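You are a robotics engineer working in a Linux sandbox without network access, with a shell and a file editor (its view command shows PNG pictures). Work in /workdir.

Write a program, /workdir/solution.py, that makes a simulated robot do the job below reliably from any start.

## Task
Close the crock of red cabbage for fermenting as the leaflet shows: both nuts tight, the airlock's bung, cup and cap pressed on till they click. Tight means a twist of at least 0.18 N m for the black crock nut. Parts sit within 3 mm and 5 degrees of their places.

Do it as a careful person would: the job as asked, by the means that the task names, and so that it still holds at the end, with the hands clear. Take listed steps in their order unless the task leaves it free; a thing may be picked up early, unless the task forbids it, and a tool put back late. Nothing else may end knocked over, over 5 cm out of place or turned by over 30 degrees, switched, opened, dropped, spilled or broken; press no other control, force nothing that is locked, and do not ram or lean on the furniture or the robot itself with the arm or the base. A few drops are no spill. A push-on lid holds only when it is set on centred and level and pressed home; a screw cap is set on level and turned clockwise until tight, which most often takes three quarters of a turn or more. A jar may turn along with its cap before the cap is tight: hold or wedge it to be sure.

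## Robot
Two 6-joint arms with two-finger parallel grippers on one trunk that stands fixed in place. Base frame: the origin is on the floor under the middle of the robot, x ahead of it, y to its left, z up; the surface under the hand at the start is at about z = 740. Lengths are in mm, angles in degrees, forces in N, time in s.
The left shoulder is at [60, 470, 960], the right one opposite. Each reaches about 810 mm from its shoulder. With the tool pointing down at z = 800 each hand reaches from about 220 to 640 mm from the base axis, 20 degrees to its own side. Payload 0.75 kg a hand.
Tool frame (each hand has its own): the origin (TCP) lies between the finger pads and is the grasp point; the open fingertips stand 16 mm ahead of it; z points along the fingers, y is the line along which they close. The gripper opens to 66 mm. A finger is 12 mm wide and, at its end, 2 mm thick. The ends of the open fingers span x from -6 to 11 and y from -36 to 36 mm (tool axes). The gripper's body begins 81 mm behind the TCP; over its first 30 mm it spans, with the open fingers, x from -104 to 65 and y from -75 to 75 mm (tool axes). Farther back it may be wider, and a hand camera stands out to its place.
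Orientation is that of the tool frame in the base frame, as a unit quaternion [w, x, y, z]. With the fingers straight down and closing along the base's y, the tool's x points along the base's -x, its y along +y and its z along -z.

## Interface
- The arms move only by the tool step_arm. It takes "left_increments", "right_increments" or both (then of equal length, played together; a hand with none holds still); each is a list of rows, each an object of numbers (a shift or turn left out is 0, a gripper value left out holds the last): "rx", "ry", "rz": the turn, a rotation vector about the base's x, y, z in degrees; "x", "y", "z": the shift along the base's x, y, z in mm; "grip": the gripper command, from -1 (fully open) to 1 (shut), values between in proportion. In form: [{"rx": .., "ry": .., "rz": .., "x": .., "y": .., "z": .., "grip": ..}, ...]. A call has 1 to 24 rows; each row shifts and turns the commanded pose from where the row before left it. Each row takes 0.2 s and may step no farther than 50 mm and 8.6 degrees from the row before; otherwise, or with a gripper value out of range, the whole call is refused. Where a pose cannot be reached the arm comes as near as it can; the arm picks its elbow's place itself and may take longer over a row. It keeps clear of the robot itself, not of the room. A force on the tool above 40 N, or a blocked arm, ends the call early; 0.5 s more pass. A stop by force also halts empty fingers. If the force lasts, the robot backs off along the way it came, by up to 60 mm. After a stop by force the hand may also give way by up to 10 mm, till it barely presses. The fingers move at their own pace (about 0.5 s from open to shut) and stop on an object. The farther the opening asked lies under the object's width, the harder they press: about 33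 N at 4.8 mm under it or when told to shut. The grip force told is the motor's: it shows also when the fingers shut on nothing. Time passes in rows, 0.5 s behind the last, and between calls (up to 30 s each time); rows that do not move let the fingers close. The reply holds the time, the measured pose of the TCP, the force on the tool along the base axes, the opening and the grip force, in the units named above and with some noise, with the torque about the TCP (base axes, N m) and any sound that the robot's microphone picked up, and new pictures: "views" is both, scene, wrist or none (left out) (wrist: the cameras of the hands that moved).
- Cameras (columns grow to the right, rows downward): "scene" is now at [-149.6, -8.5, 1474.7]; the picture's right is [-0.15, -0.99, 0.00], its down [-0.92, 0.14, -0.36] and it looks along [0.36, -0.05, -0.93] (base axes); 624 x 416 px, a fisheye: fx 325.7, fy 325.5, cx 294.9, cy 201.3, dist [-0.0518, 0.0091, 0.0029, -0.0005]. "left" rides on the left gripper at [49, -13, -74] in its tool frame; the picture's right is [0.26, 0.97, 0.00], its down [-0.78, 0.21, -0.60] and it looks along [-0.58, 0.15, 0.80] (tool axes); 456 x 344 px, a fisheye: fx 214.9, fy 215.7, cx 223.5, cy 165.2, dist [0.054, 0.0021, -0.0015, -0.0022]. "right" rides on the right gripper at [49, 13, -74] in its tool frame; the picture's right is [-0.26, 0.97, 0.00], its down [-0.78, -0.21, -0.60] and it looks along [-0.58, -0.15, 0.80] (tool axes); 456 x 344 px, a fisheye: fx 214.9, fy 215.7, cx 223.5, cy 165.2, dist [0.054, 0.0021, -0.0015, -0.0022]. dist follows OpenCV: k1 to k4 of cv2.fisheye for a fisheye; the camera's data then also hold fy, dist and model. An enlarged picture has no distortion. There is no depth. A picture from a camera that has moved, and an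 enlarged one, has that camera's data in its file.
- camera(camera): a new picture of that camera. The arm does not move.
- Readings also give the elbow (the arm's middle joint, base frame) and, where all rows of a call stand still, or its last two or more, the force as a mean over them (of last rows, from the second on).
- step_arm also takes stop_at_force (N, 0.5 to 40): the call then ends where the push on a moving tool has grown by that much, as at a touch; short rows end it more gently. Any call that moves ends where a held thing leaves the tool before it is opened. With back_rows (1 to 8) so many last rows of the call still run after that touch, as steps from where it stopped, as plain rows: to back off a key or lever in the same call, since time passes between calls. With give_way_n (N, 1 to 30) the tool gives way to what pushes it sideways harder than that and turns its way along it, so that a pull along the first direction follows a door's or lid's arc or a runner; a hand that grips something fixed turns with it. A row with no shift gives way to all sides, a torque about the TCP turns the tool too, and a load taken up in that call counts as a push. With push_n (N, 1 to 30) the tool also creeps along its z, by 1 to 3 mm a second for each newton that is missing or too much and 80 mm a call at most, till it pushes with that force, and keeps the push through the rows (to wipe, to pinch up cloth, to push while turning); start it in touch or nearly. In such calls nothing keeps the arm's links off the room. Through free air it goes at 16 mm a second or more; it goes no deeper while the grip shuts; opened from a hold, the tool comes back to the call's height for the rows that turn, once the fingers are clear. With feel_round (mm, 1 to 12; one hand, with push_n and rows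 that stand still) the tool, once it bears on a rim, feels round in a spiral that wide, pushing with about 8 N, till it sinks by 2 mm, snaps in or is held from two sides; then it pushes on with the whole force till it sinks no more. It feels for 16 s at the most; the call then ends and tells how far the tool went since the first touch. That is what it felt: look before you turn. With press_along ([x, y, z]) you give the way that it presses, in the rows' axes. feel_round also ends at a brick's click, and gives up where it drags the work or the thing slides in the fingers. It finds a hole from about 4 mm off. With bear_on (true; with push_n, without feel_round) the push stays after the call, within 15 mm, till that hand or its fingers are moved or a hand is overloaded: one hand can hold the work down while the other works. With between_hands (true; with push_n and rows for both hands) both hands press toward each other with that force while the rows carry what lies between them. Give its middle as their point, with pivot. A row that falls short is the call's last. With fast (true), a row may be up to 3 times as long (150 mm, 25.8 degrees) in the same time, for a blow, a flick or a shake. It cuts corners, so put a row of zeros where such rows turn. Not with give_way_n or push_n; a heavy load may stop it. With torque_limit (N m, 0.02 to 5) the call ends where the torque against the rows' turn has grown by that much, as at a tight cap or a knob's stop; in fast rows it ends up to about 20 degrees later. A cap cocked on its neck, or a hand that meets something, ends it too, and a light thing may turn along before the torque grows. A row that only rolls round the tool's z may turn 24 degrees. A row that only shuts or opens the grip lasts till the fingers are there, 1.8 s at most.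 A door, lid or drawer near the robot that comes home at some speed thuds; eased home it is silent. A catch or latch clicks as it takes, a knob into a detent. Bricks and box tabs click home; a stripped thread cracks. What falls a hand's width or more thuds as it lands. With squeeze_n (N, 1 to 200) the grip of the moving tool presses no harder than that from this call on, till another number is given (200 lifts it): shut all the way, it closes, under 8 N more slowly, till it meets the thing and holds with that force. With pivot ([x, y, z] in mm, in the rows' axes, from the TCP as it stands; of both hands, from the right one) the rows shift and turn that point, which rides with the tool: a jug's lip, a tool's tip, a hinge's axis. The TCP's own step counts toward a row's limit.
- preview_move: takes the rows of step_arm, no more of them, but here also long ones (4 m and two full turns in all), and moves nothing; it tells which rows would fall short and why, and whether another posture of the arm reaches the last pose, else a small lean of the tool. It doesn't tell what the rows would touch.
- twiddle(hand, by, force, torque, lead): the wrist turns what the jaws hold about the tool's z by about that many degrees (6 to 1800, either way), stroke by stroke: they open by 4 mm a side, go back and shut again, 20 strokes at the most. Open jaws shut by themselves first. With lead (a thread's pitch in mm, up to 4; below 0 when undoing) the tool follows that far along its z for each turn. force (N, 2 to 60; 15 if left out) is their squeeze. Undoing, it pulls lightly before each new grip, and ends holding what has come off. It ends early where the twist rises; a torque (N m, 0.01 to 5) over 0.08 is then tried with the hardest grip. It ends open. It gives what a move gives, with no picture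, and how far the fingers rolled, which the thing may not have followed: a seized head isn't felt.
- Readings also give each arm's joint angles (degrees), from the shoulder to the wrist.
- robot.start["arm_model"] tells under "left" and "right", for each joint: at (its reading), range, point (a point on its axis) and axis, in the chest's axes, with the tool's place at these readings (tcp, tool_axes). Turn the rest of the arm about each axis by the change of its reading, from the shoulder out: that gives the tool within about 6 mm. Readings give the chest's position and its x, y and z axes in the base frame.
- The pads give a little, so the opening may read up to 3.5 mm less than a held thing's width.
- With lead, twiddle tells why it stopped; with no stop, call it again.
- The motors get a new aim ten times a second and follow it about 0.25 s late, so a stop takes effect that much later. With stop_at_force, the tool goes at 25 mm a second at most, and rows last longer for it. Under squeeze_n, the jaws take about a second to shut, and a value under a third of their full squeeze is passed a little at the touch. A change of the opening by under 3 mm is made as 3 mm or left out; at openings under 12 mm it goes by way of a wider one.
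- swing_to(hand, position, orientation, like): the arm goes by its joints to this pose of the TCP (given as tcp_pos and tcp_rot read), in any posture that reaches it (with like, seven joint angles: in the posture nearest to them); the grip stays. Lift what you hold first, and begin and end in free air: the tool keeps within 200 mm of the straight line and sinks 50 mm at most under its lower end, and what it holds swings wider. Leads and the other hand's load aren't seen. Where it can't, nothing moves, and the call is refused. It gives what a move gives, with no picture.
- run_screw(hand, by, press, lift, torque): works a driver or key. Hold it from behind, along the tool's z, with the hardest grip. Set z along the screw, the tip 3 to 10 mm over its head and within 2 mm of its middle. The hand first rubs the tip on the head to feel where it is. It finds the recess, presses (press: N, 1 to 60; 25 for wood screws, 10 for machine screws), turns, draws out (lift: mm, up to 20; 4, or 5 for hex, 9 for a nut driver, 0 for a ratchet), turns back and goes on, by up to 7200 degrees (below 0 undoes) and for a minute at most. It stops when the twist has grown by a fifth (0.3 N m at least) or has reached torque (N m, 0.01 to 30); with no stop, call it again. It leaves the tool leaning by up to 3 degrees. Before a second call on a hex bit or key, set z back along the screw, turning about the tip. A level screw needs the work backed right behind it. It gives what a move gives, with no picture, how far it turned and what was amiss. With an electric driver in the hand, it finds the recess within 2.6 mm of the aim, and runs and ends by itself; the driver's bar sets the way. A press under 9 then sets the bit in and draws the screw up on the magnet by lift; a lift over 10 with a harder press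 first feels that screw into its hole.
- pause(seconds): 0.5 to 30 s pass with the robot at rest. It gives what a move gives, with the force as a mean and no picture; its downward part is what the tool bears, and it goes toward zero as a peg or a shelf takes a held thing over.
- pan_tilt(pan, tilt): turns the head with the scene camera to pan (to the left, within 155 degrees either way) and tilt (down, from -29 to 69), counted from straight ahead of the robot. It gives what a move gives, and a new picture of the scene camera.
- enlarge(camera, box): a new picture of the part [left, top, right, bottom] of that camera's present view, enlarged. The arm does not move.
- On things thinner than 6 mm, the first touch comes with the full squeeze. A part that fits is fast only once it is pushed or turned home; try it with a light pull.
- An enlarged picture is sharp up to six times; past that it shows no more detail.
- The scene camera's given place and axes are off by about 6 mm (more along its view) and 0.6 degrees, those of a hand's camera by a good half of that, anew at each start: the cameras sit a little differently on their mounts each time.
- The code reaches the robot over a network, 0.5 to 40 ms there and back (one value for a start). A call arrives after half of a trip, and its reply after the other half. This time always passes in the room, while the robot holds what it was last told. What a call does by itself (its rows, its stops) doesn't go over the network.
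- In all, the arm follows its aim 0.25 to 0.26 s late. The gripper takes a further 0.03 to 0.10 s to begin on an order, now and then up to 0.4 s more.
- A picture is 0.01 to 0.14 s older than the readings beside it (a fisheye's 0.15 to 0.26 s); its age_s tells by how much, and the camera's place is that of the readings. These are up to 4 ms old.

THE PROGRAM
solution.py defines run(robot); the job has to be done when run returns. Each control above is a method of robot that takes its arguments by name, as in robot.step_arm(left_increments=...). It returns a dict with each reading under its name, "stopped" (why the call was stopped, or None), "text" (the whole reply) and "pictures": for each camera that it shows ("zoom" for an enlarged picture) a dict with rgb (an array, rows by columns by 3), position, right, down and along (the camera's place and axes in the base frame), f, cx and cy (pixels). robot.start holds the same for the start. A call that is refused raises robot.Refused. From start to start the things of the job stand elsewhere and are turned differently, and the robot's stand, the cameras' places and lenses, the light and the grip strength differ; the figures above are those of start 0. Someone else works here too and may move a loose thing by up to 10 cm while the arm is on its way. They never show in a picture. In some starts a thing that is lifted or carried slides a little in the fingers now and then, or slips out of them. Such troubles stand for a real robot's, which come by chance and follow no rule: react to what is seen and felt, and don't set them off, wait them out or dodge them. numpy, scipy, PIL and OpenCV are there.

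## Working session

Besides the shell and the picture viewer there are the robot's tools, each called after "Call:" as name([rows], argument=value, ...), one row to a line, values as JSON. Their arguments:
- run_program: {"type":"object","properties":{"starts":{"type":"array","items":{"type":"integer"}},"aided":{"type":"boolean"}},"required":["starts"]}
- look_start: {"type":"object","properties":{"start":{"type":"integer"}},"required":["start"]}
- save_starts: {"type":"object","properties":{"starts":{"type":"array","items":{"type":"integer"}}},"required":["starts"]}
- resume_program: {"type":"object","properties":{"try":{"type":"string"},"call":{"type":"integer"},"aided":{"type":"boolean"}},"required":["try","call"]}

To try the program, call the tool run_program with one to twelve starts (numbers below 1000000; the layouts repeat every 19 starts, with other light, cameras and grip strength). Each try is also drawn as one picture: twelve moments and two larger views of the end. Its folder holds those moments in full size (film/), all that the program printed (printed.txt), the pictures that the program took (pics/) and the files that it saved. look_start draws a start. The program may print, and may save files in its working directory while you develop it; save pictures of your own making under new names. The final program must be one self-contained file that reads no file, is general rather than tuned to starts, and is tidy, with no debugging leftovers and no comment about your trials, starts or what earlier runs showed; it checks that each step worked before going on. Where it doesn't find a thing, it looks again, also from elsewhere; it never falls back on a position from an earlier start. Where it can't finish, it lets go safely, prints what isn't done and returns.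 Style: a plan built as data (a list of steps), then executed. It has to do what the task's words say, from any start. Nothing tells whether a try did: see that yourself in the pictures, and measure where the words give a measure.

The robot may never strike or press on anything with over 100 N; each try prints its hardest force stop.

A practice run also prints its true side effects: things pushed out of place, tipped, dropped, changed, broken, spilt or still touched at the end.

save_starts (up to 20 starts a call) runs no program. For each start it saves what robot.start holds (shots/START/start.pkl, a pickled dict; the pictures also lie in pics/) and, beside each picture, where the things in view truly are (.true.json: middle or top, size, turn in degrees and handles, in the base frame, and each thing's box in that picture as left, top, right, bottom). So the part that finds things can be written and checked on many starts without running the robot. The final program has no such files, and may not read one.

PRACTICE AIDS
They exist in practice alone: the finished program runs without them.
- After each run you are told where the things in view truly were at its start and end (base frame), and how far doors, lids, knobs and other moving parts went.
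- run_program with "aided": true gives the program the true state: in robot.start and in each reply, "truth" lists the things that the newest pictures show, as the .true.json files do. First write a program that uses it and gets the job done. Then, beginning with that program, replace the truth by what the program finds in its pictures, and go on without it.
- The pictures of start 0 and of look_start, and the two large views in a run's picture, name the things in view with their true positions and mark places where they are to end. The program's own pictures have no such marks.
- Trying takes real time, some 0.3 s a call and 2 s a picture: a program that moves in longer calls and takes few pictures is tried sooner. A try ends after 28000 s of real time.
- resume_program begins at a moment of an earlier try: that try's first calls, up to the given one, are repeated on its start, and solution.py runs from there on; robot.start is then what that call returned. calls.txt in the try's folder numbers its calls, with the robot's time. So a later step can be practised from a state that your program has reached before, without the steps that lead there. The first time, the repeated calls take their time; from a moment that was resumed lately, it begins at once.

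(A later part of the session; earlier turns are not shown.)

```bash
cd /workdir && ls && wc -l parts/*.py src/*.py && cat parts/a_geom.py parts/b_shapes.py
```

```text
build.py
dev.py
mont.py
old
parts
pics
runs
shots
solution.py
src
start0
sub.py
t1.py
t2.py
t3.py
t4.py
tmp
  146 parts/a_geom.py
  191 parts/b_shapes.py
  156 parts/c_vision.py
  155 parts/d_belief.py
  180 parts/e_sight.py
  162 parts/f_arm.py
   99 parts/g_choose.py
  165 parts/h_work.py
    5 parts/z_run.py
   42 src/e1.py
   49 src/e2.py
   34 src/e3.py
   29 src/e4.py
   23 src/e5.py
    7 src/e6.py
   23 src/kin.py
   37 src/shapes.py
  230 src/vis.py
   99 src/wrap.py
    4 src/x1.py
   14 src/x2.py
 1850 total
"""Closes the crock of red cabbage as its leaflet shows.

Known shapes are fitted to the edges in the pictures. One Kalman filter holds where the things are and how far
the arms and cameras truly lie from their readings. Lengths are in mm, angles in degrees, forces in N.
"""
from collections import namedtuple
from itertools import product

import cv2
import numpy as np
from numpy.linalg import inv, norm
from scipy.spatial import ConvexHull
from scipy.spatial.transform import Rotation

TABLE = 740.0
SIDES = {'left': 1, 'right': -1}


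class Trouble(Exception):
    """A step went wrong in a way that another try may mend."""


# ---------------------------------------------------------------- Poses (4 x 4 matrices)

def unit(v):
    return v / np.maximum(norm(v, axis=-1, keepdims=True), 1e-12)


def pose(R=np.eye(3), p=(0, 0, 0)):
    T = np.eye(4)
    T[:3, :3], T[:3, 3] = R, p
    return T


def shift(x=0., y=0., z=0.):
    return pose(p=(x, y, z))


def turn(axis, angle):
    c, s = np.cos(np.radians(angle)), np.sin(np.radians(angle))
    i, j = {'x': (1, 2), 'y': (2, 0), 'z': (0, 1)}[axis]
    T = np.eye(4)
    T[i, i], T[i, j], T[j, i], T[j, j] = c, -s, s, c
    return T


def carry(T, X):
    return np.asarray(X, float) @ T[:3, :3].T + T[:3, 3]


def nudge(d):
    """The motion with shift d[:3] and rotation vector d[3:]."""
    return pose(cv2.Rodrigues(np.radians(d[3:6]))[0], d[:3])


def difference(A, B):
    """Shift and rotation vector from A to B, in the base's axes."""
    return np.r_[B[:3, 3] - A[:3, 3], Rotation.from_matrix(B[:3, :3] @ A[:3, :3].T).as_rotvec(degrees=True)]


def between(A, B, share):
    d = difference(A, B) * share
    return pose(nudge(d)[:3, :3] @ A[:3, :3], A[:3, 3] + d[:3])


def passed_on(T):
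    """Maps a nudge of a frame to the nudge of another frame that rides on it at T."""
    back = T[:3, :3].T
    return np.block([[back, back @ np.radians(np.cross(np.eye(3), T[:3, 3]).T)], [np.zeros((3, 3)), back]])


def angle(a, b):
    return np.degrees(np.arccos(np.clip(unit(np.asarray(a, float)) @ unit(np.asarray(b, float)), -1, 1)))


def heading(v):
    return np.degrees(np.arctan2(v[1], v[0]))


def pointing(azimuth, lean):
    """The tool pointing down, then leant so that its fingers point toward the azimuth."""
    return turn('z', azimuth) @ turn('y', 180 - lean)


# ---------------------------------------------------------------- The arm's six joints

LINKS = (('z', (0, 0, 0), 0), ('y', (0, 0, 0), 0), ('y', (59.55, 0, 300), -90),
         ('x', (300, 0, 0), 0), ('y', (0, 0, 0), 0), ('x', (0, 0, 0), 0))
FLANGE = shift(x=200) @ turn('y', 90)
MASSES = ((1, 0.79, (42, 0, 210)), (2, 0.32, (105, 0, 0)), (3, 0.41, (-50, 0, 0)), (4, 0.12, (47, 0, 0)),
          (5, 0.68, (108, 0, 22)))


def shoulder(side):
    return np.array([60., 470 * SIDES[side], 960])


def links(side, q):
    frames = [shift(*shoulder(side))]
    for (axis, offset, zero), value in zip(LINKS, q):
        frames.append(frames[-1] @ shift(*offset) @ turn(axis, value + zero))
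    return frames[1:]


def forward(side, q):
    return links(side, q)[-1] @ FLANGE


def rates(frames, point):
    """How a point of the hand shifts and turns for a degree of each joint (6 x 6, base axes)."""
    axes = np.array([T[:3, 'xyz'.index(link[0])] for T, link in zip(frames, LINKS)])
    return np.c_[np.radians(np.cross(axes, point - np.array([T[:3, 3] for T in frames]))), axes].T


def weight_torques(frames, load):
    torques = np.zeros(6)
    for last, mass, centre in MASSES + ((5, load, (205, 0, 0)),):
        torques[:last + 1] -= 0.562 * mass * rates(frames, carry(frames[last], centre))[2, :last + 1]
    return torques


def joints(side, T):
    """The joint angles for one tool pose or many, elbow up; an elbow of 11.2 is stretched out."""
    R, upper, crook = T[..., :3, :3], np.hypot(59.55, 300), np.arctan2(59.55, 300)
    w = T[..., :3, 3] - 200 * R[..., 2] - shoulder(side)
    waist, far = np.arctan2(w[..., 1], w[..., 0]), np.clip(norm(w, axis=-1), 10, upper + 300 - 1e-6)
    rise = np.arcsin(w[..., 2] / norm(w, axis=-1)) + np.arccos((upper ** 2 + far ** 2 - 300 ** 2) / (2 * upper * far))
    lift = np.pi / 2 - crook - rise
    elbow = np.pi + crook - np.arccos((upper ** 2 + 300 ** 2 - far ** 2) / (600 * upper))
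    forearm = Rotation.from_euler('ZY', np.stack([waist, lift + elbow - np.pi / 2], -1)).as_matrix()
    M = forearm.swapaxes(-1, -2) @ R @ FLANGE[:3, :3].T
    return np.degrees(np.stack([waist, lift, elbow, np.arctan2(M[..., 1, 0], -M[..., 2, 0]),
                                np.arccos(np.clip(M[..., 0, 0], -1, 1)), np.arctan2(M[..., 0, 1], M[..., 0, 2])], -1))


LOWEST = np.array([-100, -70, 27, -125, 14, -160])
HIGHEST = np.array([100, 66, 160, 125, 118, 160])
EASY = np.array([20, 15, 25, 50, 20, 50])


def strain(q):
    """0 for an easy posture, growing toward the joints' limits, infinite past them."""
    room = np.minimum(q - LOWEST, HIGHEST - q) / EASY
    return np.where(room.min(-1) < 0, np.inf, (np.maximum(1 - room, 0) ** 2).sum(-1))


# ---------------------------------------------------------------- Shapes

# How a material stands out from what lies behind it, in (log brightness, red - green, blue - green).
ANY, WHITE, BLACK, RED, BLUE, WOOD, STONE = range(7)
CONTRAST = np.array([[0, 0, 0], [1.2, 0, 2], [-1.3, 0, 0], [0, 2.5, 0], [0, -1.8, 2.2], [0.25, 4, -1.5], [0, 4, 4]])


def circle(count, phase=0.):
    a = np.linspace(0, 2 * np.pi, count, endpoint=False) + phase
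    return np.c_[np.cos(a), np.sin(a), 0 * a]


def along(a, b, step):
    return np.linspace(a, b, int(np.ceil(norm(b - a) / step)) + 1)


class Lathe:
    """A turned body. The profile (r, z) runs outward, up and inward again; creases are corners seen face on."""

    def __init__(self, profile, look=None, creases=(), at=(0, 0), solid=True):
        self.v, self.at = np.array(profile, float), np.array([*at, 0.])
        self.look, self.creases, self.solid = look, creases, solid
        self.d = np.diff(self.v, axis=0)
        self.n = unit(self.d)[:, ::-1] * [1, -1]

    def points(self, step):
        rings = np.concatenate([along(a, b, step)[1:] for a, b in zip(self.v, self.v[1:]) if norm(b - a) > 1.2])
        return np.concatenate([circle(int(6.3 * r / step) + 4, z) * r + [0, 0, z] for r, z in rings]) + self.at

    def edges(self, eye, step):
        """Yields the points, tangents, normals and looks of the edges that face the eye."""
        eye = eye - self.at
        for i in range(1, len(self.v) - 1):
            (r, z), n0, n1 = self.v[i], self.n[i - 1], self.n[i]
            out = circle(int(np.clip(6.3 * r / step, 20, 200)), i)
            X, T = out * r + [0, 0, z], out[:, [1, 0, 2]] * [-1, 1, 0]
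            N0, N1 = out * n0[0] + [0, 0, n0[1]], out * n1[0] + [0, 0, n1[1]]
            seen0, seen1 = (N0 * (eye - X)).sum(1) > 0, (N1 * (eye - X)).sum(1) > 0
            if n0[0] * n1[1] - n0[1] * n1[0] > 0:
                k = seen0 != seen1
                yield X[k] + self.at, T[k], (N0 + N1)[k], self.look
            if i in self.creases:
                k = seen0 & seen1
                yield X[k] + self.at, T[k], (N0 + N1)[k], ANY
        for (r, z), d, n in zip(self.v, self.d, self.n):
            if n[0] < 0.7 or d[1] < 2.5:
                continue
            grazing = (r - n[1] * (eye[2] - z) / n[0]) / max(np.hypot(*eye[:2]), 1e-6)
            if abs(grazing) < 0.98:
                count = max(1, int(d[1] / step))
                t = (np.arange(count)[:, None] + 0.5) / count
                for a in np.arctan2(eye[1], eye[0]) + np.arccos(grazing) * np.array([1, -1]):
                    out = np.array([np.cos(a), np.sin(a), 0])
                    T = out * d[0] + [0, 0, d[1]]
                    yield (out * r + [0, 0, z] + t * T + self.at, unit(T) + 0 * t,
                           out * n[0] + [0, 0, n[1]] + 0 * t, self.look)

    def hides(self, X, eye):
        hit = np.zeros(len(X), bool)
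        if not self.solid:
            return hit
        D, far, X = unit(eye - X), norm(eye - X, axis=1)[:, None], X - self.at
        dd, xd, xx = [(a[:, :2] * b[:, :2]).sum(1)[:, None] for a, b in ((D, D), (X, D), (X, X))]
        rise = np.where(self.d[:, 1] == 0, 1e-4, self.d[:, 1])
        r0, r1 = self.v[:-1, 0] + self.d[:, 0] / rise * (X[:, 2:] - self.v[:-1, 1]), self.d[:, 0] / rise * D[:, 2:]
        a, b, c = dd - r1 * r1 + 1e-12, xd - r0 * r1, xx - r0 * r0
        square = b * b - a * c
        for sign in (1, -1):
            t = (-b + sign * np.sqrt(np.maximum(square, 0))) / a
            share = (X[:, 2:] + t * D[:, 2:] - self.v[:-1, 1]) / rise
            hit |= ((square > 0) & (t > 0.5) & (t < far) & (share > 0) & (share < 1)).any(1)
        return hit


class Block:
    """A convex body, given by its corners. Its edges count only beyond a radius."""
    solid = True

    def __init__(self, corners, look=None, beyond=0):
        self.v, self.look, self.beyond = np.array(corners, float), look, beyond
        hull = ConvexHull(self.v)
        self.planes = np.unique(hull.equations.round(6), axis=0)
        self.faces, self.sides = hull.simplices, []
        for f, near in enumerate(hull.neighbors):
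            for g in near[near > f]:
                n0, n1 = hull.equations[f, :3], hull.equations[g, :3]
                if n0 @ n1 < 0.99999:
                    i, j = set(hull.simplices[f]) & set(hull.simplices[g])
                    self.sides.append((self.v[i], self.v[j], n0, n1))

    def points(self, step):
        X = np.concatenate([along(p, q, step / 2) for a, b, c in self.v[self.faces]
                            for p, q in np.linspace([a, a], [b, c], int(2 * np.ptp(self.v, axis=0).max() / step) + 2)])
        return np.r_[self.v, X[np.unique((X / step).round(), axis=0, return_index=True)[1]]]

    def distance(self, X):
        return (X @ self.planes[:, :3].T + self.planes[:, 3]).max(-1)

    def edges(self, eye, step):
        for a, b, n0, n1 in self.sides:
            count = int(norm(b - a) / step)
            if count and (n0 @ (eye - a) > 0) != (n1 @ (eye - a) > 0):
                X = a + (np.arange(count)[:, None] + 0.5) / count * (b - a)
                X = X[norm(X[:, :2], axis=1) >= self.beyond]
                yield X, unit(b - a) + 0 * X, n0 + n1 + 0 * X, self.look

    def hides(self, X, eye):
        gap, rate = X @ self.planes[:, :3].T + self.planes[:, 3], unit(eye - X) @ self.planes[:, :3].T
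        t = -gap / np.where(np.abs(rate) < 1e-9, 1e-9, rate)
        enter, leave = np.where(rate < 0, t, 0).max(1), np.where(rate >= 0, t, 1e9).min(1)
        return (leave > enter + 0.05) & (leave > 0.5) & (enter < norm(eye - X, axis=1))


def box(x, y, z, look=None, beyond=0):
    return Block(list(product(x, y, z)), look, beyond)


def ring(inner, outer, height, chamfer):
    return [(inner, 0), (outer - chamfer, 0), (outer, chamfer), (outer, height - chamfer),
            (outer - chamfer, height), (inner, height), (inner, 0), (inner + 0.1, 0)]


def fingers(width):
    """Both fingers at this opening, in the tool's frame: tip, shank and foot of each."""
    def section(z, sign):
        t = (16 - z) / 61
        return list(product((-1.85 - 21.8 * t, 8.1 + 11.9 * t),
                            sign * (width / 2 + np.array([6 * t, 1.7 + 27.3 * t])), [z]))
    return [body for sign in (1, -1) for body in (
        Block(section(16, sign) + section(-16, sign), BLACK), Block(section(-15, sign) + section(-47, sign)),
        box((-24, 30), sign * (width / 2 + np.array([5, 30])), (-84, -46)))]


HAND_BODY = [box((-26, 32), (-76, 76), (-114, -81)), box((-105, -55), (-23, 23), (-140, -90)),
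             box((-60, 25), (-25, 25), (-145, -110)), box((30, 63), (-25, 25), (-92, -62)),
             box((-24, 24), (-30, 30), (-230, -140))]
FOREARM = box((0, 300), (-32, 32), (-28, 28))
ROBOT_DECK = box((-300, 180), (-640, 640), (TABLE, 836))

# mark: colour against the table's (log brightness, red - green, blue - green), inner and outer radius and height of a telling patch.
# period: the turn that changes nothing (0: any). rests: the tilts at which it may lie.
# A grip has a width, a depth between the fingertips, heights to choose from, and a distance from the axis.
Grip = namedtuple('Grip', 'width depth heights offset squeeze', defaults=(0, 200))
Kind = namedtuple('Kind', 'shape mark grip mass period rests', defaults=(None, 0.01, 0, (0,)))
STUD = 95.2
KINDS = {
    'leaflet': Kind(
        [Block([(x, y + t, z) for x, (y, z), t in product((-210, 210), ((-97, 76), (51, 333.5)), (0, 1))], WHITE),
         box((-186, 186), (-106, 60), (0, 68))],
        ((0.75, 0.17, 0.17), 0, 170, 200), period=360),
    'crock': Kind(
        [Lathe([(0, 0), (70, 0), (73, 3), (73, 92.5)]),
         Lathe([(72, 92.5), (77.9, 92.5), (78.1, 92.8), (78.1, 100.5), (77.9, 100.7), (64.7, 100.7), (64.7, 106.2),
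                (64.2, 106.7), (61.1, 106.7), (61.05, 106.6), (61.05, 90), (61.05, 50), (0, 50)], WHITE, (10,)),
         *[box((s * 68, s * 106), (-8.5, 8.5), (76.8, 87.5), ANY, 79) for s in (1, -1)],
         *[Lathe([(3, 87.5), (3, 131.2), (1.8, 132.7), (0, 132.7)], ANY, at=(s * STUD, 0)) for s in (1, -1)]],
        ((0.54, 0.21, 0.05), 61, 78, 102), period=180),
    'lid': Kind(
        [Lathe([(12.2, 0), (76.55, 0), (78, 1.45), (78, 9.55), (76.55, 11), (22.9, 11)], WOOD),
         Lathe([(22.9, 11), (22.9, 27.25), (22.15, 28), (12.2, 28), (12.2, 0)], ANY, (3,)),
         *[box((s * 70, s * 110), (-13.9, 13.9), (0, 10), WOOD, 79) for s in (1, -1)],
         *[Lathe([(6, 10.05), (3.9, 10.05), (3.9, 0)], ANY, (1,), (s * STUD, 0), False) for s in (1, -1)]],
        ((0.2, 0.37, -0.2), 0, 78, 10), Grip(46, 7, (21,)), 0.15, 180),
    'press': Kind(
        [Lathe(ring(0, 58, 5.07, 0.5)[:6], WHITE), Lathe([(8.9, 5.07), (8.9, 40), (6.9, 42), (0, 42)], ANY)],
        ((0.58, 0.17, 0.16), 0, 58, 5), Grip(18, 8, (28, 34)), 0.06),
    'gasket': Kind([Lathe(ring(67, 76.9, 8.6, 0.5), RED)], ((-0.25, 0.9, -0.54), 66, 78, 6), Grip(10, 3, (7,), 72), 0.04),
    'weight': Kind([Lathe(ring(10.7, 27, 24, 1.8)[:7], STONE)], ((0.08, 0.18, 0.17), 0, 30, 16), Grip(54, 8, (14,)), 0.12,
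                   rests=(0, 90)),
    'cap': Kind([Lathe([(0, 0), (23, 0), (23, 19), (21, 21), (0, 21)], RED)], ((-0.43, 1.47, 0), 0, 25, 14),
                Grip(46, 7, (13,)), rests=(0, 90)),
    'bung': Kind(
        [Lathe([(5.3, 0), (10.05, 0), (10.4, 0.35), (10.4, 13.1), (16.6, 13.1), (17, 13.5), (17, 23.6), (16.6, 24),
                (5.3, 24), (5.3, 0)], BLUE, (8,))],
        ((-0.09, -0.42, 0.64), 0, 18, 18), Grip(34, 6, (19,)), rests=(0, 64, 180)),
    'nut': Kind(
        [Lathe([(2.9, 0), (8.7, 0), (8.7, 5.9), (13.7, 5.9), (14.7, 6.9), (14.7, 17), (13.7, 18), (2.9, 18),
                (2.9, 0)], BLACK, (7,))],
        ((-0.8, 0.21, 0.19), 0, 16, 13), Grip(29.5, 6, (12,)), rests=(0, 90, 180)),
    'float': Kind([Lathe([(0, 0), (11, 0), (11, 35.5), (8.5, 38), (0, 38)], WHITE)], ((0.52, 0.16, 0.16), 0, 15, 20),
                  Grip(22, 4, (33,)), rests=(0, 90)),
    'cup': Kind(
        [Lathe([(0, 0), (4, 0), (5, 1), (5, 16), (18.9, 16), (18.9, 52.4), (22, 52.4), (22, 54.4), (18.7, 54.4),
                (18.7, 62), (17, 62), (17, 19), (0, 19)], WHITE)],
        ((0.5, 0.11, 0.2), 0, 25, 28), Grip(38, 7, (38, 28)), rests=(0, 85, 180)),
    'holder': Kind([box((-24, 24), (-24, 24), (0, 21), WOOD),
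                    Lathe([(8, 21.05), (5.8, 21.05), (5.8, 5)], ANY, (1,), solid=False)],
                   ((0.2, 0.37, -0.2), 0, 28, 14), period=90),
}
```

```bash
cd /workdir && cat parts/f_arm.py parts/g_choose.py
```

```text
# ---------------------------------------------------------------- Keeping clear

class Hand:
    """The hand's bulk at an opening, with what it holds. All but the fingertips keep a wider berth."""

    def __init__(self, width, held=None):
        self.blocks = fingers(width) + HAND_BODY
        berth = [0, 2, 6] * 2 + [8] * len(HAND_BODY)
        if held is not None:
            low, high = held.cloud.min(0), held.cloud.max(0)
            self.blocks.append(Block(carry(held.local, list(product(*zip(low, high))))))
            berth.append(0)
        self.planes = np.concatenate([block.planes - [0, 0, 0, gap] for block, gap in zip(self.blocks, berth)])
        self.firsts = np.cumsum([0] + [len(block.planes) for block in self.blocks[:-1]])
        self.corners = np.concatenate([block.v for block in self.blocks])
        self.berth = np.repeat(berth, 8)

    def room(self, T, cloud):
        """The least gap to the table, the robot's deck and the points of the cloud."""
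        corners = carry(T, self.corners)
        gap = (np.minimum(corners[:, 2] - TABLE, ROBOT_DECK.distance(corners) - 6) - self.berth).min()
        X = carry(inv(T), cloud[((cloud > corners.min(0) - 40) & (cloud < corners.max(0) + 40)).all(1)])
        if len(X):
            gap = min(gap, np.maximum.reduceat(self.planes[:, :3] @ X.T + self.planes[:, 3:], self.firsts).min())
        return gap


def cloud_of(things):
    return np.concatenate([carry(thing.T, thing.cloud) for thing in things] + [np.zeros((0, 3))])


# ---------------------------------------------------------------- Moving an arm

class Arm:
    """Moves one hand to true poses. Its aim leads each joint by what that joint's friction swallows."""
    FRICTION = np.array([0.12, 1.05, 0.3, 0.12, 0.12, 0.12])
    SCATTER = np.array([0.04, 0.3, 0.5, 0.15, 0.3, 0.15])
    SOFTNESS = np.array([0.72, 0.72, 0.72, 5.7, 5.7, 5.7])
    REACH = 588

    def __init__(self, robot, sight, side):
        self.robot, self.sight, self.side, self.frame = robot, sight, side, sight.hands[side]
        self.aim, self.held = self.q, None
        self.reply, self.sounds = robot.start, []

    @property
    def q(self):
        return joints(self.side, self.frame.read)

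    @property
    def T(self):
        return self.frame.T

    @property
    def width(self):
        return self.sight.widths[self.side]

    def joints_for(self, T):
        return joints(self.side, self.frame.reading_for(T))

    def take(self, reply):
        for side, hand in self.sight.hands.items():
            hand.take_reading(tool_pose(reply, side))
            self.sight.widths[side] = reply[side + '_gripper_width']
        self.reply = reply
        self.sounds += [str(value) for key, value in reply.items() if 'sound' in key]
        return reply

    def send(self, rows, **options):
        for first in range(0, len(rows), 24):
            self.take(self.robot.step_arm(**{self.side + '_increments': rows[first:first + 24]}, **options))
            if self.reply['stopped']:
                break
        return self.reply['stopped']

    def aim_at(self, aims, stride=40, rest=1, **options):
        """Leads the command through these joint angles."""
        poses, rows = [forward(self.side, aim) for aim in [self.aim, *aims]], []
        for A, B in zip(poses, poses[1:]):
            d = difference(A, B)
            count = int(max(norm(d[:3]) / stride, norm(d[3:]) / 8)) + 1
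            rows += [dict(zip(('x', 'y', 'z', 'rx', 'ry', 'rz'), map(float, d / count)))] * count
        stopped = self.send(rows + [{'x': 0}] * rest, **options)
        self.aim = aims[-1]
        if stopped:
            self.aim = self.q
            raise Trouble('the %s arm was stopped: %s' % (self.side, stopped))

    def follow(self, path, rest=1):
        """Runs through these joint angles in free air."""
        aims, last = [], self.q
        lead = np.clip(self.aim - last, -self.FRICTION, self.FRICTION)
        for q in path:
            moves = np.abs(q - last) > self.SCATTER
            lead = np.where(moves, self.FRICTION * np.sign(q - last), lead)
            aims += [q + lead] if aims else [last + lead, q + lead]
            last = np.where(moves, q, last)
        self.aim_at(aims, rest=rest)
        self.aim = self.q + np.clip(self.aim - self.q, -self.FRICTION, self.FRICTION)

    def torques(self, wrench):
        J = rates(links(self.side, self.q), self.frame.read[:3, 3])
        return (np.degrees(J[:3]) / 1000).T @ wrench[:3] + J[3:].T @ wrench[3:]

    def line(self, A, B, pace):
        d = difference(A, B)
        count = int(max(norm(d[:3]) / pace, norm(d[3:]) / 5)) + 1
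        return [self.joints_for(between(A, B, (k + 1) / count)) for k in range(count)]

    def move(self, T, tolerance=3, pace=12):
        """Goes straight to T, and corrects until it is there."""
        for _ in range(6):
            self.follow(self.line(self.T, T, pace))
            miss = difference(self.T, T)
            if norm(miss[:3] * [1, 1, 0.6]) < tolerance and norm(miss[3:]) < tolerance:
                break
        return miss

    def rise(self, height, tolerance=8):
        self.move(self.within_reach(shift(z=height) @ self.T), tolerance, 8)

    def within_reach(self, T):
        wrist = T[:3, 3] - 200 * T[:3, 2] - shoulder(self.side)
        excess = max(0, norm(wrist[:2]) - np.sqrt(max(self.REACH ** 2 - wrist[2] ** 2, 0)))
        return shift(*-excess * unit(wrist[:2])) @ T

    def travel(self, T, tolerance=6):
        """Goes up, across and down to T, as low as is clear of all things."""
        hand, cloud = Hand(self.width, self.held), cloud_of(self.sight.known(self.held))
        need = min(25, hand.room(self.T, cloud) + 4, hand.room(T, cloud) + 4)
        for height in range(760, 1200, 30):
            A, B = [self.within_reach(shift(z=max(0, height - P[2, 3])) @ P) for P in (self.T, T)]
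            qa, qb = self.joints_for(A), self.joints_for(B)
            count = int(max(np.abs(qb - qa).max() / 4, norm(B[:3, 3] - A[:3, 3]) / 22)) + 1
            across = qa + (qb - qa) * (0.5 - 0.5 * np.cos(np.linspace(0, np.pi, count + 1)[1:, None]))
            if all(hand.room(self.frame.true(forward(self.side, q)), cloud) > max(need, 12) for q in across):
                break
        self.follow(self.line(self.T, A, 15) + list(across) + self.line(B, T, 15), rest=2)
        miss = difference(self.T, T)
        if norm(miss[:3]) > tolerance:
            miss = self.move(T, tolerance)
        if norm(miss[:3]) > 20:
            raise Trouble('the %s hand falls short by %.0f mm' % (self.side, norm(miss[:3])))

    def hold(self, thing):
        self.held, self.frame.load = thing, thing.kind.mass if thing else 0
        self.frame.absorb(0)
        if thing:
            thing.attach(self.frame)

    def open(self, width):
        self.send([{'grip': float(np.clip(1 - width / 33, -1, 1))}, {'x': 0}])

    def shut(self, squeeze=200):
        self.send([{'grip': 1}] + [{'x': 0}] * 3, squeeze_n=squeeze)

    def park(self):
        T = shift(270, 490 * SIDES[self.side], 1070) @ pointing(0, 10)
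        if norm(difference(self.T, T)[:3]) > 40:
            self.travel(T, 20)


# ---------------------------------------------------------------- Choosing arm and grasp

LEANS = np.arange(-75, 76, 7.5)
YAWS = np.arange(0, 360, 15)
OPEN = 66
Way = namedtuple('Way', 'cost side grasp goal')


def grasps(grip):
    """The hand's poses on a thing, by hold, lean and yaw."""
    pad = shift(-2.8, 0, grip.depth - 16)
    holds = [[shift(0, side * grip.offset, height) @ pointing(0, lean) @ pad for lean in LEANS]
             for height in grip.heights for side in ((1, -1) if grip.offset else (0,))]
    return np.array([turn('z', yaw) for yaw in YAWS]) @ np.array(holds)[:, :, None]


def posture_costs(side, poses, lift):
    """How awkward it is to come down on each of these poses from `lift` above."""
    flat = poses.reshape(-1, 4, 4)
    low, high = joints(side, flat), joints(side, shift(z=lift) @ flat)
    costs = strain(low) + 0.5 * strain(high) + (low[:, 3] / 120) ** 2 + (low[:, 5] / 200) ** 2
    return costs.reshape(poses.shape[:-2])


def room_costs(poses, costs, hand, cloud):
    """Adds how tight it is for the hand at each pose."""
    costs = costs.copy()
    for k in map(tuple, np.argwhere(np.isfinite(costs))):
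        gap = hand.room(poses[k], cloud)
        if gap > 0.3:
            gap = min(gap, hand.room(shift(z=35) @ poses[k], cloud))
        costs[k] += 4 / (gap + 0.5) if gap > 0.3 else np.inf
    return costs


def opening(grip):
    return min(OPEN, grip.width + 14)


class Chooser:
    """Finds the hand and grasp that take a thing to its goal, if need be by way of a stop on the table."""

    def __init__(self, sight, thing, goal, lift):
        self.sight, self.thing, self.goal, self.grip = sight, thing, goal, thing.kind.grip
        self.grasps, self.cloud = grasps(self.grip), cloud_of(sight.known(thing))
        self.level = np.eye(4) if thing.kind.period else turn('z', heading(thing.T[2, :2]))
        self.picks = self.costs(thing.T @ self.level, 50, opening(self.grip))
        self.puts = self.costs(goal, lift, self.grip.width + 5)
        for costs in self.puts.values():
            costs += (LEANS[:, None] / 40) ** 2

    def costs(self, T, lift, width=None):
        """For each hand, what each grasp costs on the thing at T. Without a width, room is not minded."""
        poses, found = T @ self.grasps, {}
        for side in SIDES:
            costs = posture_costs(side, poses, lift) + 6 * poses[..., 2, 1] ** 2
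            if width:
                cloud = np.r_[self.cloud, carry(T, self.thing.cloud)]
                costs = room_costs(poses, costs, Hand(width), cloud)
            found[side] = costs
        return found

    def hop(self, picks, puts, goal):
        """The best way from a pick to a put with one hold."""
        ways = []
        for side in SIDES:
            put = puts[side]
            if self.thing.kind.period:
                total = picks[side] + np.minimum(put, np.roll(put, len(YAWS) // 2, -1))
            else:
                total = picks[side] + put.min(-1, keepdims=True)
            best = np.unravel_index(total.argmin(), total.shape)
            ways.append(Way(total[best], side, self.level @ self.grasps[best], goal))
        return min(ways, key=lambda way: way.cost)

    def stops(self):
        """Free places on the table, with each way that the thing may be turned there."""
        thing, lying = self.thing, self.thing.tilt > 45
        yaws = range(0, 360, 45) if lying else range(0, thing.kind.period or 1, 30)
        reach = norm((thing.cloud - thing.middle)[:, :3 if lying else 2], axis=1).max()
        for xy in product(range(320, 680, 50), range(-325, 326, 50)):
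            if self.sight.inside_table(xy) > 0.7 * reach + 20 and norm(self.cloud[:, :2] - xy, axis=1).min() > reach + 18:
                yield from (thing.resting(xy, thing.lying if lying else 0, yaw) for yaw in yaws)

    def by_stop(self, T, width=None):
        there = self.costs(T, 50, width)
        first = self.hop(self.picks, there, T)
        return first._replace(cost=first.cost + self.hop(there, self.puts, self.goal).cost)

    def best(self):
        way = self.hop(self.picks, self.puts, self.goal)
        if way.cost > 6.5:
            likely = sorted(map(self.by_stop, self.stops()), key=lambda stop: stop.cost)[:24:3]
            way = min([way] + [self.by_stop(stop.goal, opening(self.grip)) for stop in likely], key=lambda w: w.cost)
        if not np.isfinite(way.cost):
            raise Trouble('no grasp reaches the ' + self.thing.name)
        return way
```

```bash
cd /workdir && cat parts/h_work.py parts/z_run.py src/wrap.py build.py
```

```text
# ---------------------------------------------------------------- The job

# The thing goes onto another, to a seat in that one's frame. It begins to enter at `entry` above its seat,
# and the fingers take it down to `last` above it.
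Step = namedtuple('Step', 'thing onto seat entry last finish')
PLAN = [
    Step('press', 'crock', shift(z=55), 52, 0, 'lay'),
    Step('weight', 'press', shift(z=5.07), 37, 6, 'lay'),
    Step('gasket', 'crock', shift(z=100.7), 6, 3, 'lay'),
    Step('lid', 'crock', shift(z=109.3), 23.4, 0, 'lay'),
    Step('left nut', 'crock', shift(STUD, 0, 119.3), 13.4, 0, 'screw'),
    Step('right nut', 'crock', shift(-STUD, 0, 119.3), 13.4, 0, 'screw'),
    Step('bung', 'lid', shift(z=14.9), 13.1, 0, 'click'),
    Step('cup', 'bung', shift(z=8), 16, 0, 'click'),
    Step('float', 'cup', shift(z=19), 43, 15, 'lay'),
    Step('cap', 'cup', shift(z=54.4), 7.6, 0, 'click'),
]
ON_TABLE = (4, 4, 0.2, 0.1, 0.1, 3)
IN_HAND = (1.5, 1.5, 1.5, 3, 3, 3)


class Job:
    def __init__(self, robot):
        self.robot, self.sight = robot, Sight(robot)
        self.things = self.sight.things
        self.arms = {side: Arm(robot, self.sight, side) for side in SIDES}

    def begin(self):
        """Finds everything, and learns how the arms and cameras lie from their readings."""
        for arm in self.arms.values():
            arm.park()
        self.sight.cameras['scene'].local = camera_pose(self.robot.pan_tilt(pan=0, tilt=48)['pictures']['scene'])
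        self.survey()
        for arm in self.arms.values():
            for width in (24, OPEN):
                arm.open(width)
                self.sight.see_fingers(arm.side)
            self.calibrate(arm)

    def calibrate(self, arm):
        crock, sign = self.things['crock'], SIDES[arm.side]
        for back, aside, height, azimuth, lean in ((150, 150, 1010, -40, 15), (130, 60, 960, -75, 25),
                                                   (170, 40, 930, -10, 10), (60, 130, 940, -40, -10)):
            T = shift(crock.T[0, 3] - back, crock.T[1, 3] + sign * aside, height) @ pointing(sign * azimuth, lean)
            arm.travel(arm.within_reach(T), 20)
            pic = self.sight.picture(arm.side, carry(self.sight.cameras[arm.side].T, circle(8) + [0, 0, 0.9]), 0)
            for thing in sorted(self.sight.known(self.things['leaflet']), key=lambda thing: -thing.radius):
                self.sight.observe(pic, arm.side, thing)
        arm.park()

    def survey(self):
        """With the arms out of the way, checks where everything is, and looks for what isn't there."""
        for arm in self.arms.values():
            arm.park()
        pic, colours = self.sight.overview()
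        for thing in self.things.values():
            if thing.parent is None and not (thing.known and self.sight.observe(pic, 'scene', thing).quality > GOOD_FIT):
                if not (thing.known and self.sight.look('scene', thing, doubt=ON_TABLE)[0]):
                    self.sight.find(thing, pic, colours)
        crock = self.things['crock']
        if crock.known and crock.T[1, 0] < 0:
            crock.spin(180)

    def carry_out(self, step):
        thing, onto = self.things[step.thing], self.things[step.onto]
        for _ in range(3):
            self.survey()
            if not (thing.known and onto.known):
                raise Trouble('the %s is not found' % (onto if thing.known else thing).name)
            goal = shift(z=step.last) @ onto.T @ step.seat
            way = Chooser(self.sight, thing, goal, step.entry - step.last + 12).best()
            arm = self.arms[way.side]
            self.pick(arm, thing, way.grasp)
            if way.goal is goal:
                self.bring(arm, thing, onto, step)
                return getattr(self, step.finish)(arm, thing, onto, step)
            self.set_down(arm, thing, way.goal)

    def pick(self, arm, thing, grasp):
        grip, sight = thing.kind.grip, self.sight
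        arm.open(opening(grip))
        arm.travel(arm.within_reach(shift(z=55) @ thing.T @ grasp))
        for height, tolerance in ((22, 2), (0, 1.2), (0, 1)):
            if not sight.look(arm.side, thing, doubt=ON_TABLE)[0] and height:
                raise Trouble('the %s is not where it was' % thing.name)
            arm.move(shift(z=height) @ thing.T @ grasp, tolerance, 6)
        arm.shut(grip.squeeze)
        print('gripped', thing.name, arm.width, arm.reply[arm.side + '_grip_force'])
        if not grip.width - 6 < arm.width < grip.width + 2:
            raise Trouble('the %s is not between the fingers' % thing.name)
        arm.hold(thing)
        thing.loosen(IN_HAND)
        arm.rise(45)
        if not sight.look(arm.side, thing, doubt=np.multiply(IN_HAND, 3))[0]:
            raise Trouble('the %s is not seen in the hand' % thing.name)

    def best_turn(self, arm, thing, goal, lift):
        """Of the turns about its axis that leave the thing the same at its goal, the handiest."""
        turns = np.array([turn('z', yaw) for yaw in range(0, 360, thing.kind.period or 10)])
        poses = goal @ turns @ inv(thing.local)
        costs = room_costs(poses, posture_costs(arm.side, poses, lift), Hand(arm.width + 4),
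                           cloud_of(self.sight.known(thing)))
        if not np.isfinite(costs.min()):
            costs = posture_costs(arm.side, poses, lift)
        return turns[costs.argmin()]

    def stack(self):
        return [thing for thing in self.sight.known() if thing.name == 'crock' or isinstance(thing.parent, Thing)]

    def bring(self, arm, thing, onto, step):
        """Takes the thing to just over where it enters, and lines it up there."""
        goal = shift(z=step.last) @ onto.T @ step.seat
        self.seat = step.seat @ self.best_turn(arm, thing, goal, step.entry - step.last + 12)
        arm.travel(arm.within_reach(self.over(thing, onto, step.entry + 25)))
        for height, tolerance in ((10, 1.5), (4, 0.6), (3, 0.4)):
            self.check(arm, thing, onto)
            arm.move(self.over(thing, onto, step.entry + height), tolerance, 4)

    def over(self, thing, onto, height):
        """The hand's pose that holds the thing so high over its seat."""
        return onto.T @ shift(z=height) @ self.seat @ inv(thing.local)

    def offset(self, thing, onto):
        """Where the thing is from its seat."""
        return difference(onto.T @ self.seat, thing.T)

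    def check(self, arm, thing, onto):
        for camera in (arm.side, 'scene'):
            self.sight.look(camera, thing, doubt=IN_HAND)
            self.sight.look(camera, onto)
        print('offset', self.offset(thing, onto))

    def lower(self, arm, aim, start, end, pace=2.5):
        """Lowers the hand along aim(height) until it is at the end or bears on something; tells if it does."""
        height, short = start, 0
        while height > end + 0.3 and short < 3.5:
            before, step = arm.T[2, 3], min(pace, height - end + 0.5)
            arm.follow([arm.joints_for(aim(height - step))], rest=0)
            short = max(0, 0.7 * short + step - (before - arm.T[2, 3]))
            height = arm.T[2, 3] - aim(0)[2, 3]
            print('  lower %.1f short %.1f' % (height, short), difference(aim(height), arm.T), arm.reply[arm.side + '_force'])
        return short >= 3.5

    def lay(self, arm, thing, onto, step):
        self.lower(arm, lambda height: self.over(thing, onto, height), step.entry + 3, step.last or -15)
        self.check(arm, thing, onto)
        self.let_go(arm, thing, onto)

    def let_go(self, arm, thing, onto):
        arm.open(min(OPEN, thing.kind.grip.width + 6))
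        arm.hold(None)
        thing.attach(onto)
        thing.loosen((1, 1, 5, 1, 1, 1))
        arm.rise(25, 2)
        self.sight.look(arm.side, thing, doubt=IN_HAND)
        arm.rise(40)
        self.sight.look(arm.side, thing, doubt=IN_HAND)
        print('laid', thing.name, difference(np.eye(4), thing.local))

    def set_down(self, arm, thing, goal):
        arm.travel(shift(z=20) @ goal @ inv(thing.local))
        self.lower(arm, lambda height: shift(z=height) @ goal @ inv(thing.local), 20, -8)
        self.let_go(arm, thing, None)


def run(robot):
    job = Job(robot)
    job.begin()
    for step in PLAN:
        job.carry_out(step)


# ======================= development only
import pickle, base64, zlib, time, traceback
np.set_printoptions(precision=2, suppress=True, linewidth=200)
class Spy:
    def __init__(s, robot):
        s.r, s.start, s.Refused, s.n, s.truth, s.log = robot, robot.start, robot.Refused, CALL0, {}, []
    def __getattr__(s, name):
        if name.startswith('__'): raise AttributeError(name)
        def call(**k):
            r = getattr(s.r, name)(**k); s.n += 1
            for t in r.get('truth') or []: s.truth[(t['name'], t['centre'][1] > 1e9)] = (s.n, t)
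            if r.get('truth'): s.last_truth = r['truth']
            s.log.append((s.n, name, k, {a: b for a, b in r.items() if a != 'pictures'}))
            if name not in ('enlarge', 'camera', 'pan_tilt'):
                extra = [l for l in r['text'].split('\n') if not any(l.startswith(p) for p in ('t:', 'left_', 'right_', 'chest', 'head pan', 'truth', 'left joints allow', 'right joints allow'))]
                if any(e.strip() for e in extra): print('   [%d %s] %s' % (s.n, name, ' | '.join(extra)[:400]))
            return r
        return call
_observe, _picture = Sight.observe, Sight.picture
SHOWN = {'pic': None}
def flush():
    if SHOWN['pic'] is not None and SHOWN['tag']:
        cv2.imwrite('v%04d_%s.jpg' % (SHOWN['n'], SHOWN['cam']), SHOWN['im'][..., ::-1], [1, 88])
        if VERBOSE: print('   v%04d %s %s' % (SHOWN['n'], SHOWN['cam'], ' '.join(SHOWN['tag'])))
    SHOWN['pic'] = None
def picture(self, camera, X, margin=6):
    flush(); pic = _picture(self, camera, X, margin)
    if pic is not None: SHOWN.update(pic=pic, n=self.robot.n, cam=camera, tag=[], im=pic.rgb.astype(np.uint8))
    return pic
def observe(self, pic, camera, thing, doubt=None):
    where = thing.seen_from(self.cameras[camera])[0]
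    fit = _observe(self, pic, camera, thing, doubt)
    if SHOWN['pic'] is pic:
        SHOWN['tag'].append('%s:%.2f' % (thing.name[:3], fit.quality) + ('(%.1f,%.1f)' % (norm(fit.nudge[:3]), norm(fit.nudge[3:])) if fit.quality > GOOD_FIT else ''))
        if fit.outline is not None:
            at = where @ nudge(fit.nudge); w = fit.outline.match(at, 1.5)[1]
            for p, k in zip(pic.pixel(carry(at, fit.outline.X)), w):
                cv2.circle(SHOWN['im'], (int(p[0] * 16), int(p[1] * 16)), 14, (0, 255, 255) if k > .3 else (255, 0, 255), -1, cv2.LINE_AA, 4)
    return fit
Sight.observe, Sight.picture = observe, picture
def versus(job, *names):
    out = []
    for t in getattr(job.robot, 'last_truth', []):
        k = t['name'].split()[-1]
        ths = [th for th in job.sight.known() if th.name.split()[-1] == k and (not names or th.name in names)]
        if k == 'leaflet': continue
        if not ths:
            if not names: out.append(k + ' UNKNOWN')
            continue
        th = min(ths, key=lambda th: norm(th.centre - t['centre']))
        out.append('%s %s t%.0f/%.0f' % (k, (th.centre - t['centre']).round(0).astype(int).tolist(), th.tilt, t['tilt']) + (' @%s %s' % (t['centre'], t['foot_top_z']) if names else ''))
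    if out: print('   vs truth:', '; '.join(out))
def traced(cls, name, after=None):
    old = getattr(cls, name)
    def new(self, *a, **k):
        print('>> %d %s %s' % (self.robot.n, name, ' '.join(getattr(x, 'name', None) or getattr(x, 'side', None) or getattr(x, 'thing', '') for x in a if isinstance(x, (Thing, Arm, Step)))))
        if name in SAVE_AT: save(self, a, name)
        try: return old(self, *a, **k)
        finally:
            flush()
            if after: after(self, *a)
    setattr(cls, name, new)
def state(job):
    fr = [{k: v for k, v in f.__dict__.items() if k in ('local', 'errors', 'read', 'load', 'known', 'index')} for f in job.sight.belief.frames]
    F = job.sight.belief.frames
    return dict(n=job.robot.n, P=job.sight.belief.P, fr=fr, par=[F.index(f.parent) if getattr(f, 'parent', None) is not None else None for f in F],
                table=job.sight.table, mounts=job.sight.mounts, widths=job.sight.widths,
                lenses={c: {**{k: v for k, v in l.items() if k != 'rgb'}, 'shape': np.shape(l['rgb'])} for c, l in job.sight.lenses.items()},
                arms={s: dict(aim=a.aim, held=a.held and a.held.name) for s, a in job.arms.items()},
                job={k: v for k, v in job.__dict__.items() if k not in ('robot', 'sight', 'things', 'arms')})
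def save(job, a, name):
    pickle.dump(state(job), open('state_%04d_%s.pkl' % (job.robot.n, name), 'wb'))
def restore(robot):
    S = pickle.loads(zlib.decompress(base64.b64decode(STATE)))
    robot.start = {**robot.start, 'pictures': {c: {**l, 'rgb': np.zeros(l['shape'], np.uint8)} for c, l in S['lenses'].items()}}
    if 'left_tcp_pos' not in robot.start: robot.start.update({k: v for k, v in robot.pause(seconds=.5).items() if k != 'pictures'})
    job = Job(robot); W = job.sight; F = W.belief.frames
    W.belief.P, W.table, W.mounts, W.widths = S['P'], S['table'], S['mounts'], S['widths']
    for f, d, p in zip(F, S['fr'], S['par']):
        f.__dict__.update(d)
        if isinstance(f, HandFrame): f.absorb(0)
        else: f.parent = None if p is None else F[p]
    for s, a in job.arms.items():
        d = S['arms'][s]; a.aim, a.held = d['aim'], d['held'] and job.things[d['held']]
    job.__dict__.update(S['job'])
    return job
SAVE_AT = ('carry_out', 'lay', 'screw', 'click')
for name in ('survey', 'calibrate'): traced(Job, name, lambda job, *a: versus(job))
for name in ('pick', 'bring', 'let_go', 'check'): traced(Job, name, lambda job, arm, thing, *a: versus(job, thing.name, *[x.name for x in a if isinstance(x, Thing)]))
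for name in ('carry_out', 'lay', 'screw', 'click', 'set_down'):
    if hasattr(Job, name): traced(Job, name)
_run = run
def run(robot):
    spy = Spy(robot)
    try: (experiment if 'experiment' in globals() else _run)(spy)
    except Exception: print(traceback.format_exc()[-1200:])
    flush(); pickle.dump(spy.log, open('log.pkl', 'wb'))
#!/usr/bin/env python3
"""build.py [final] [exp=src/x.py] [state=runs/../state.pkl] [quiet]"""
import sys,glob,zlib,base64,pickle
A=dict((a.split('=')+[1])[:2] for a in sys.argv[1:])
s=''.join(open(f).read() for f in sorted(glob.glob('/workdir/parts/*.py')))
if 'final' not in A:
    raw=open(A['state'],'rb').read() if 'state' in A else None
    s+='\n\nVERBOSE=%r\nCALL0=%d\nSTATE=%r\n'%('quiet' not in A,pickle.loads(raw)['n'] if raw else 0,base64.b64encode(zlib.compress(raw)) if raw else None)
    s+=open('/workdir/src/wrap.py').read()
    if 'exp' in A: s+='\n'+open(A['exp']).read()
compile(s,'solution.py','exec');open('/workdir/solution.py','w').write(s);print(len(s.splitlines()),'lines')
```

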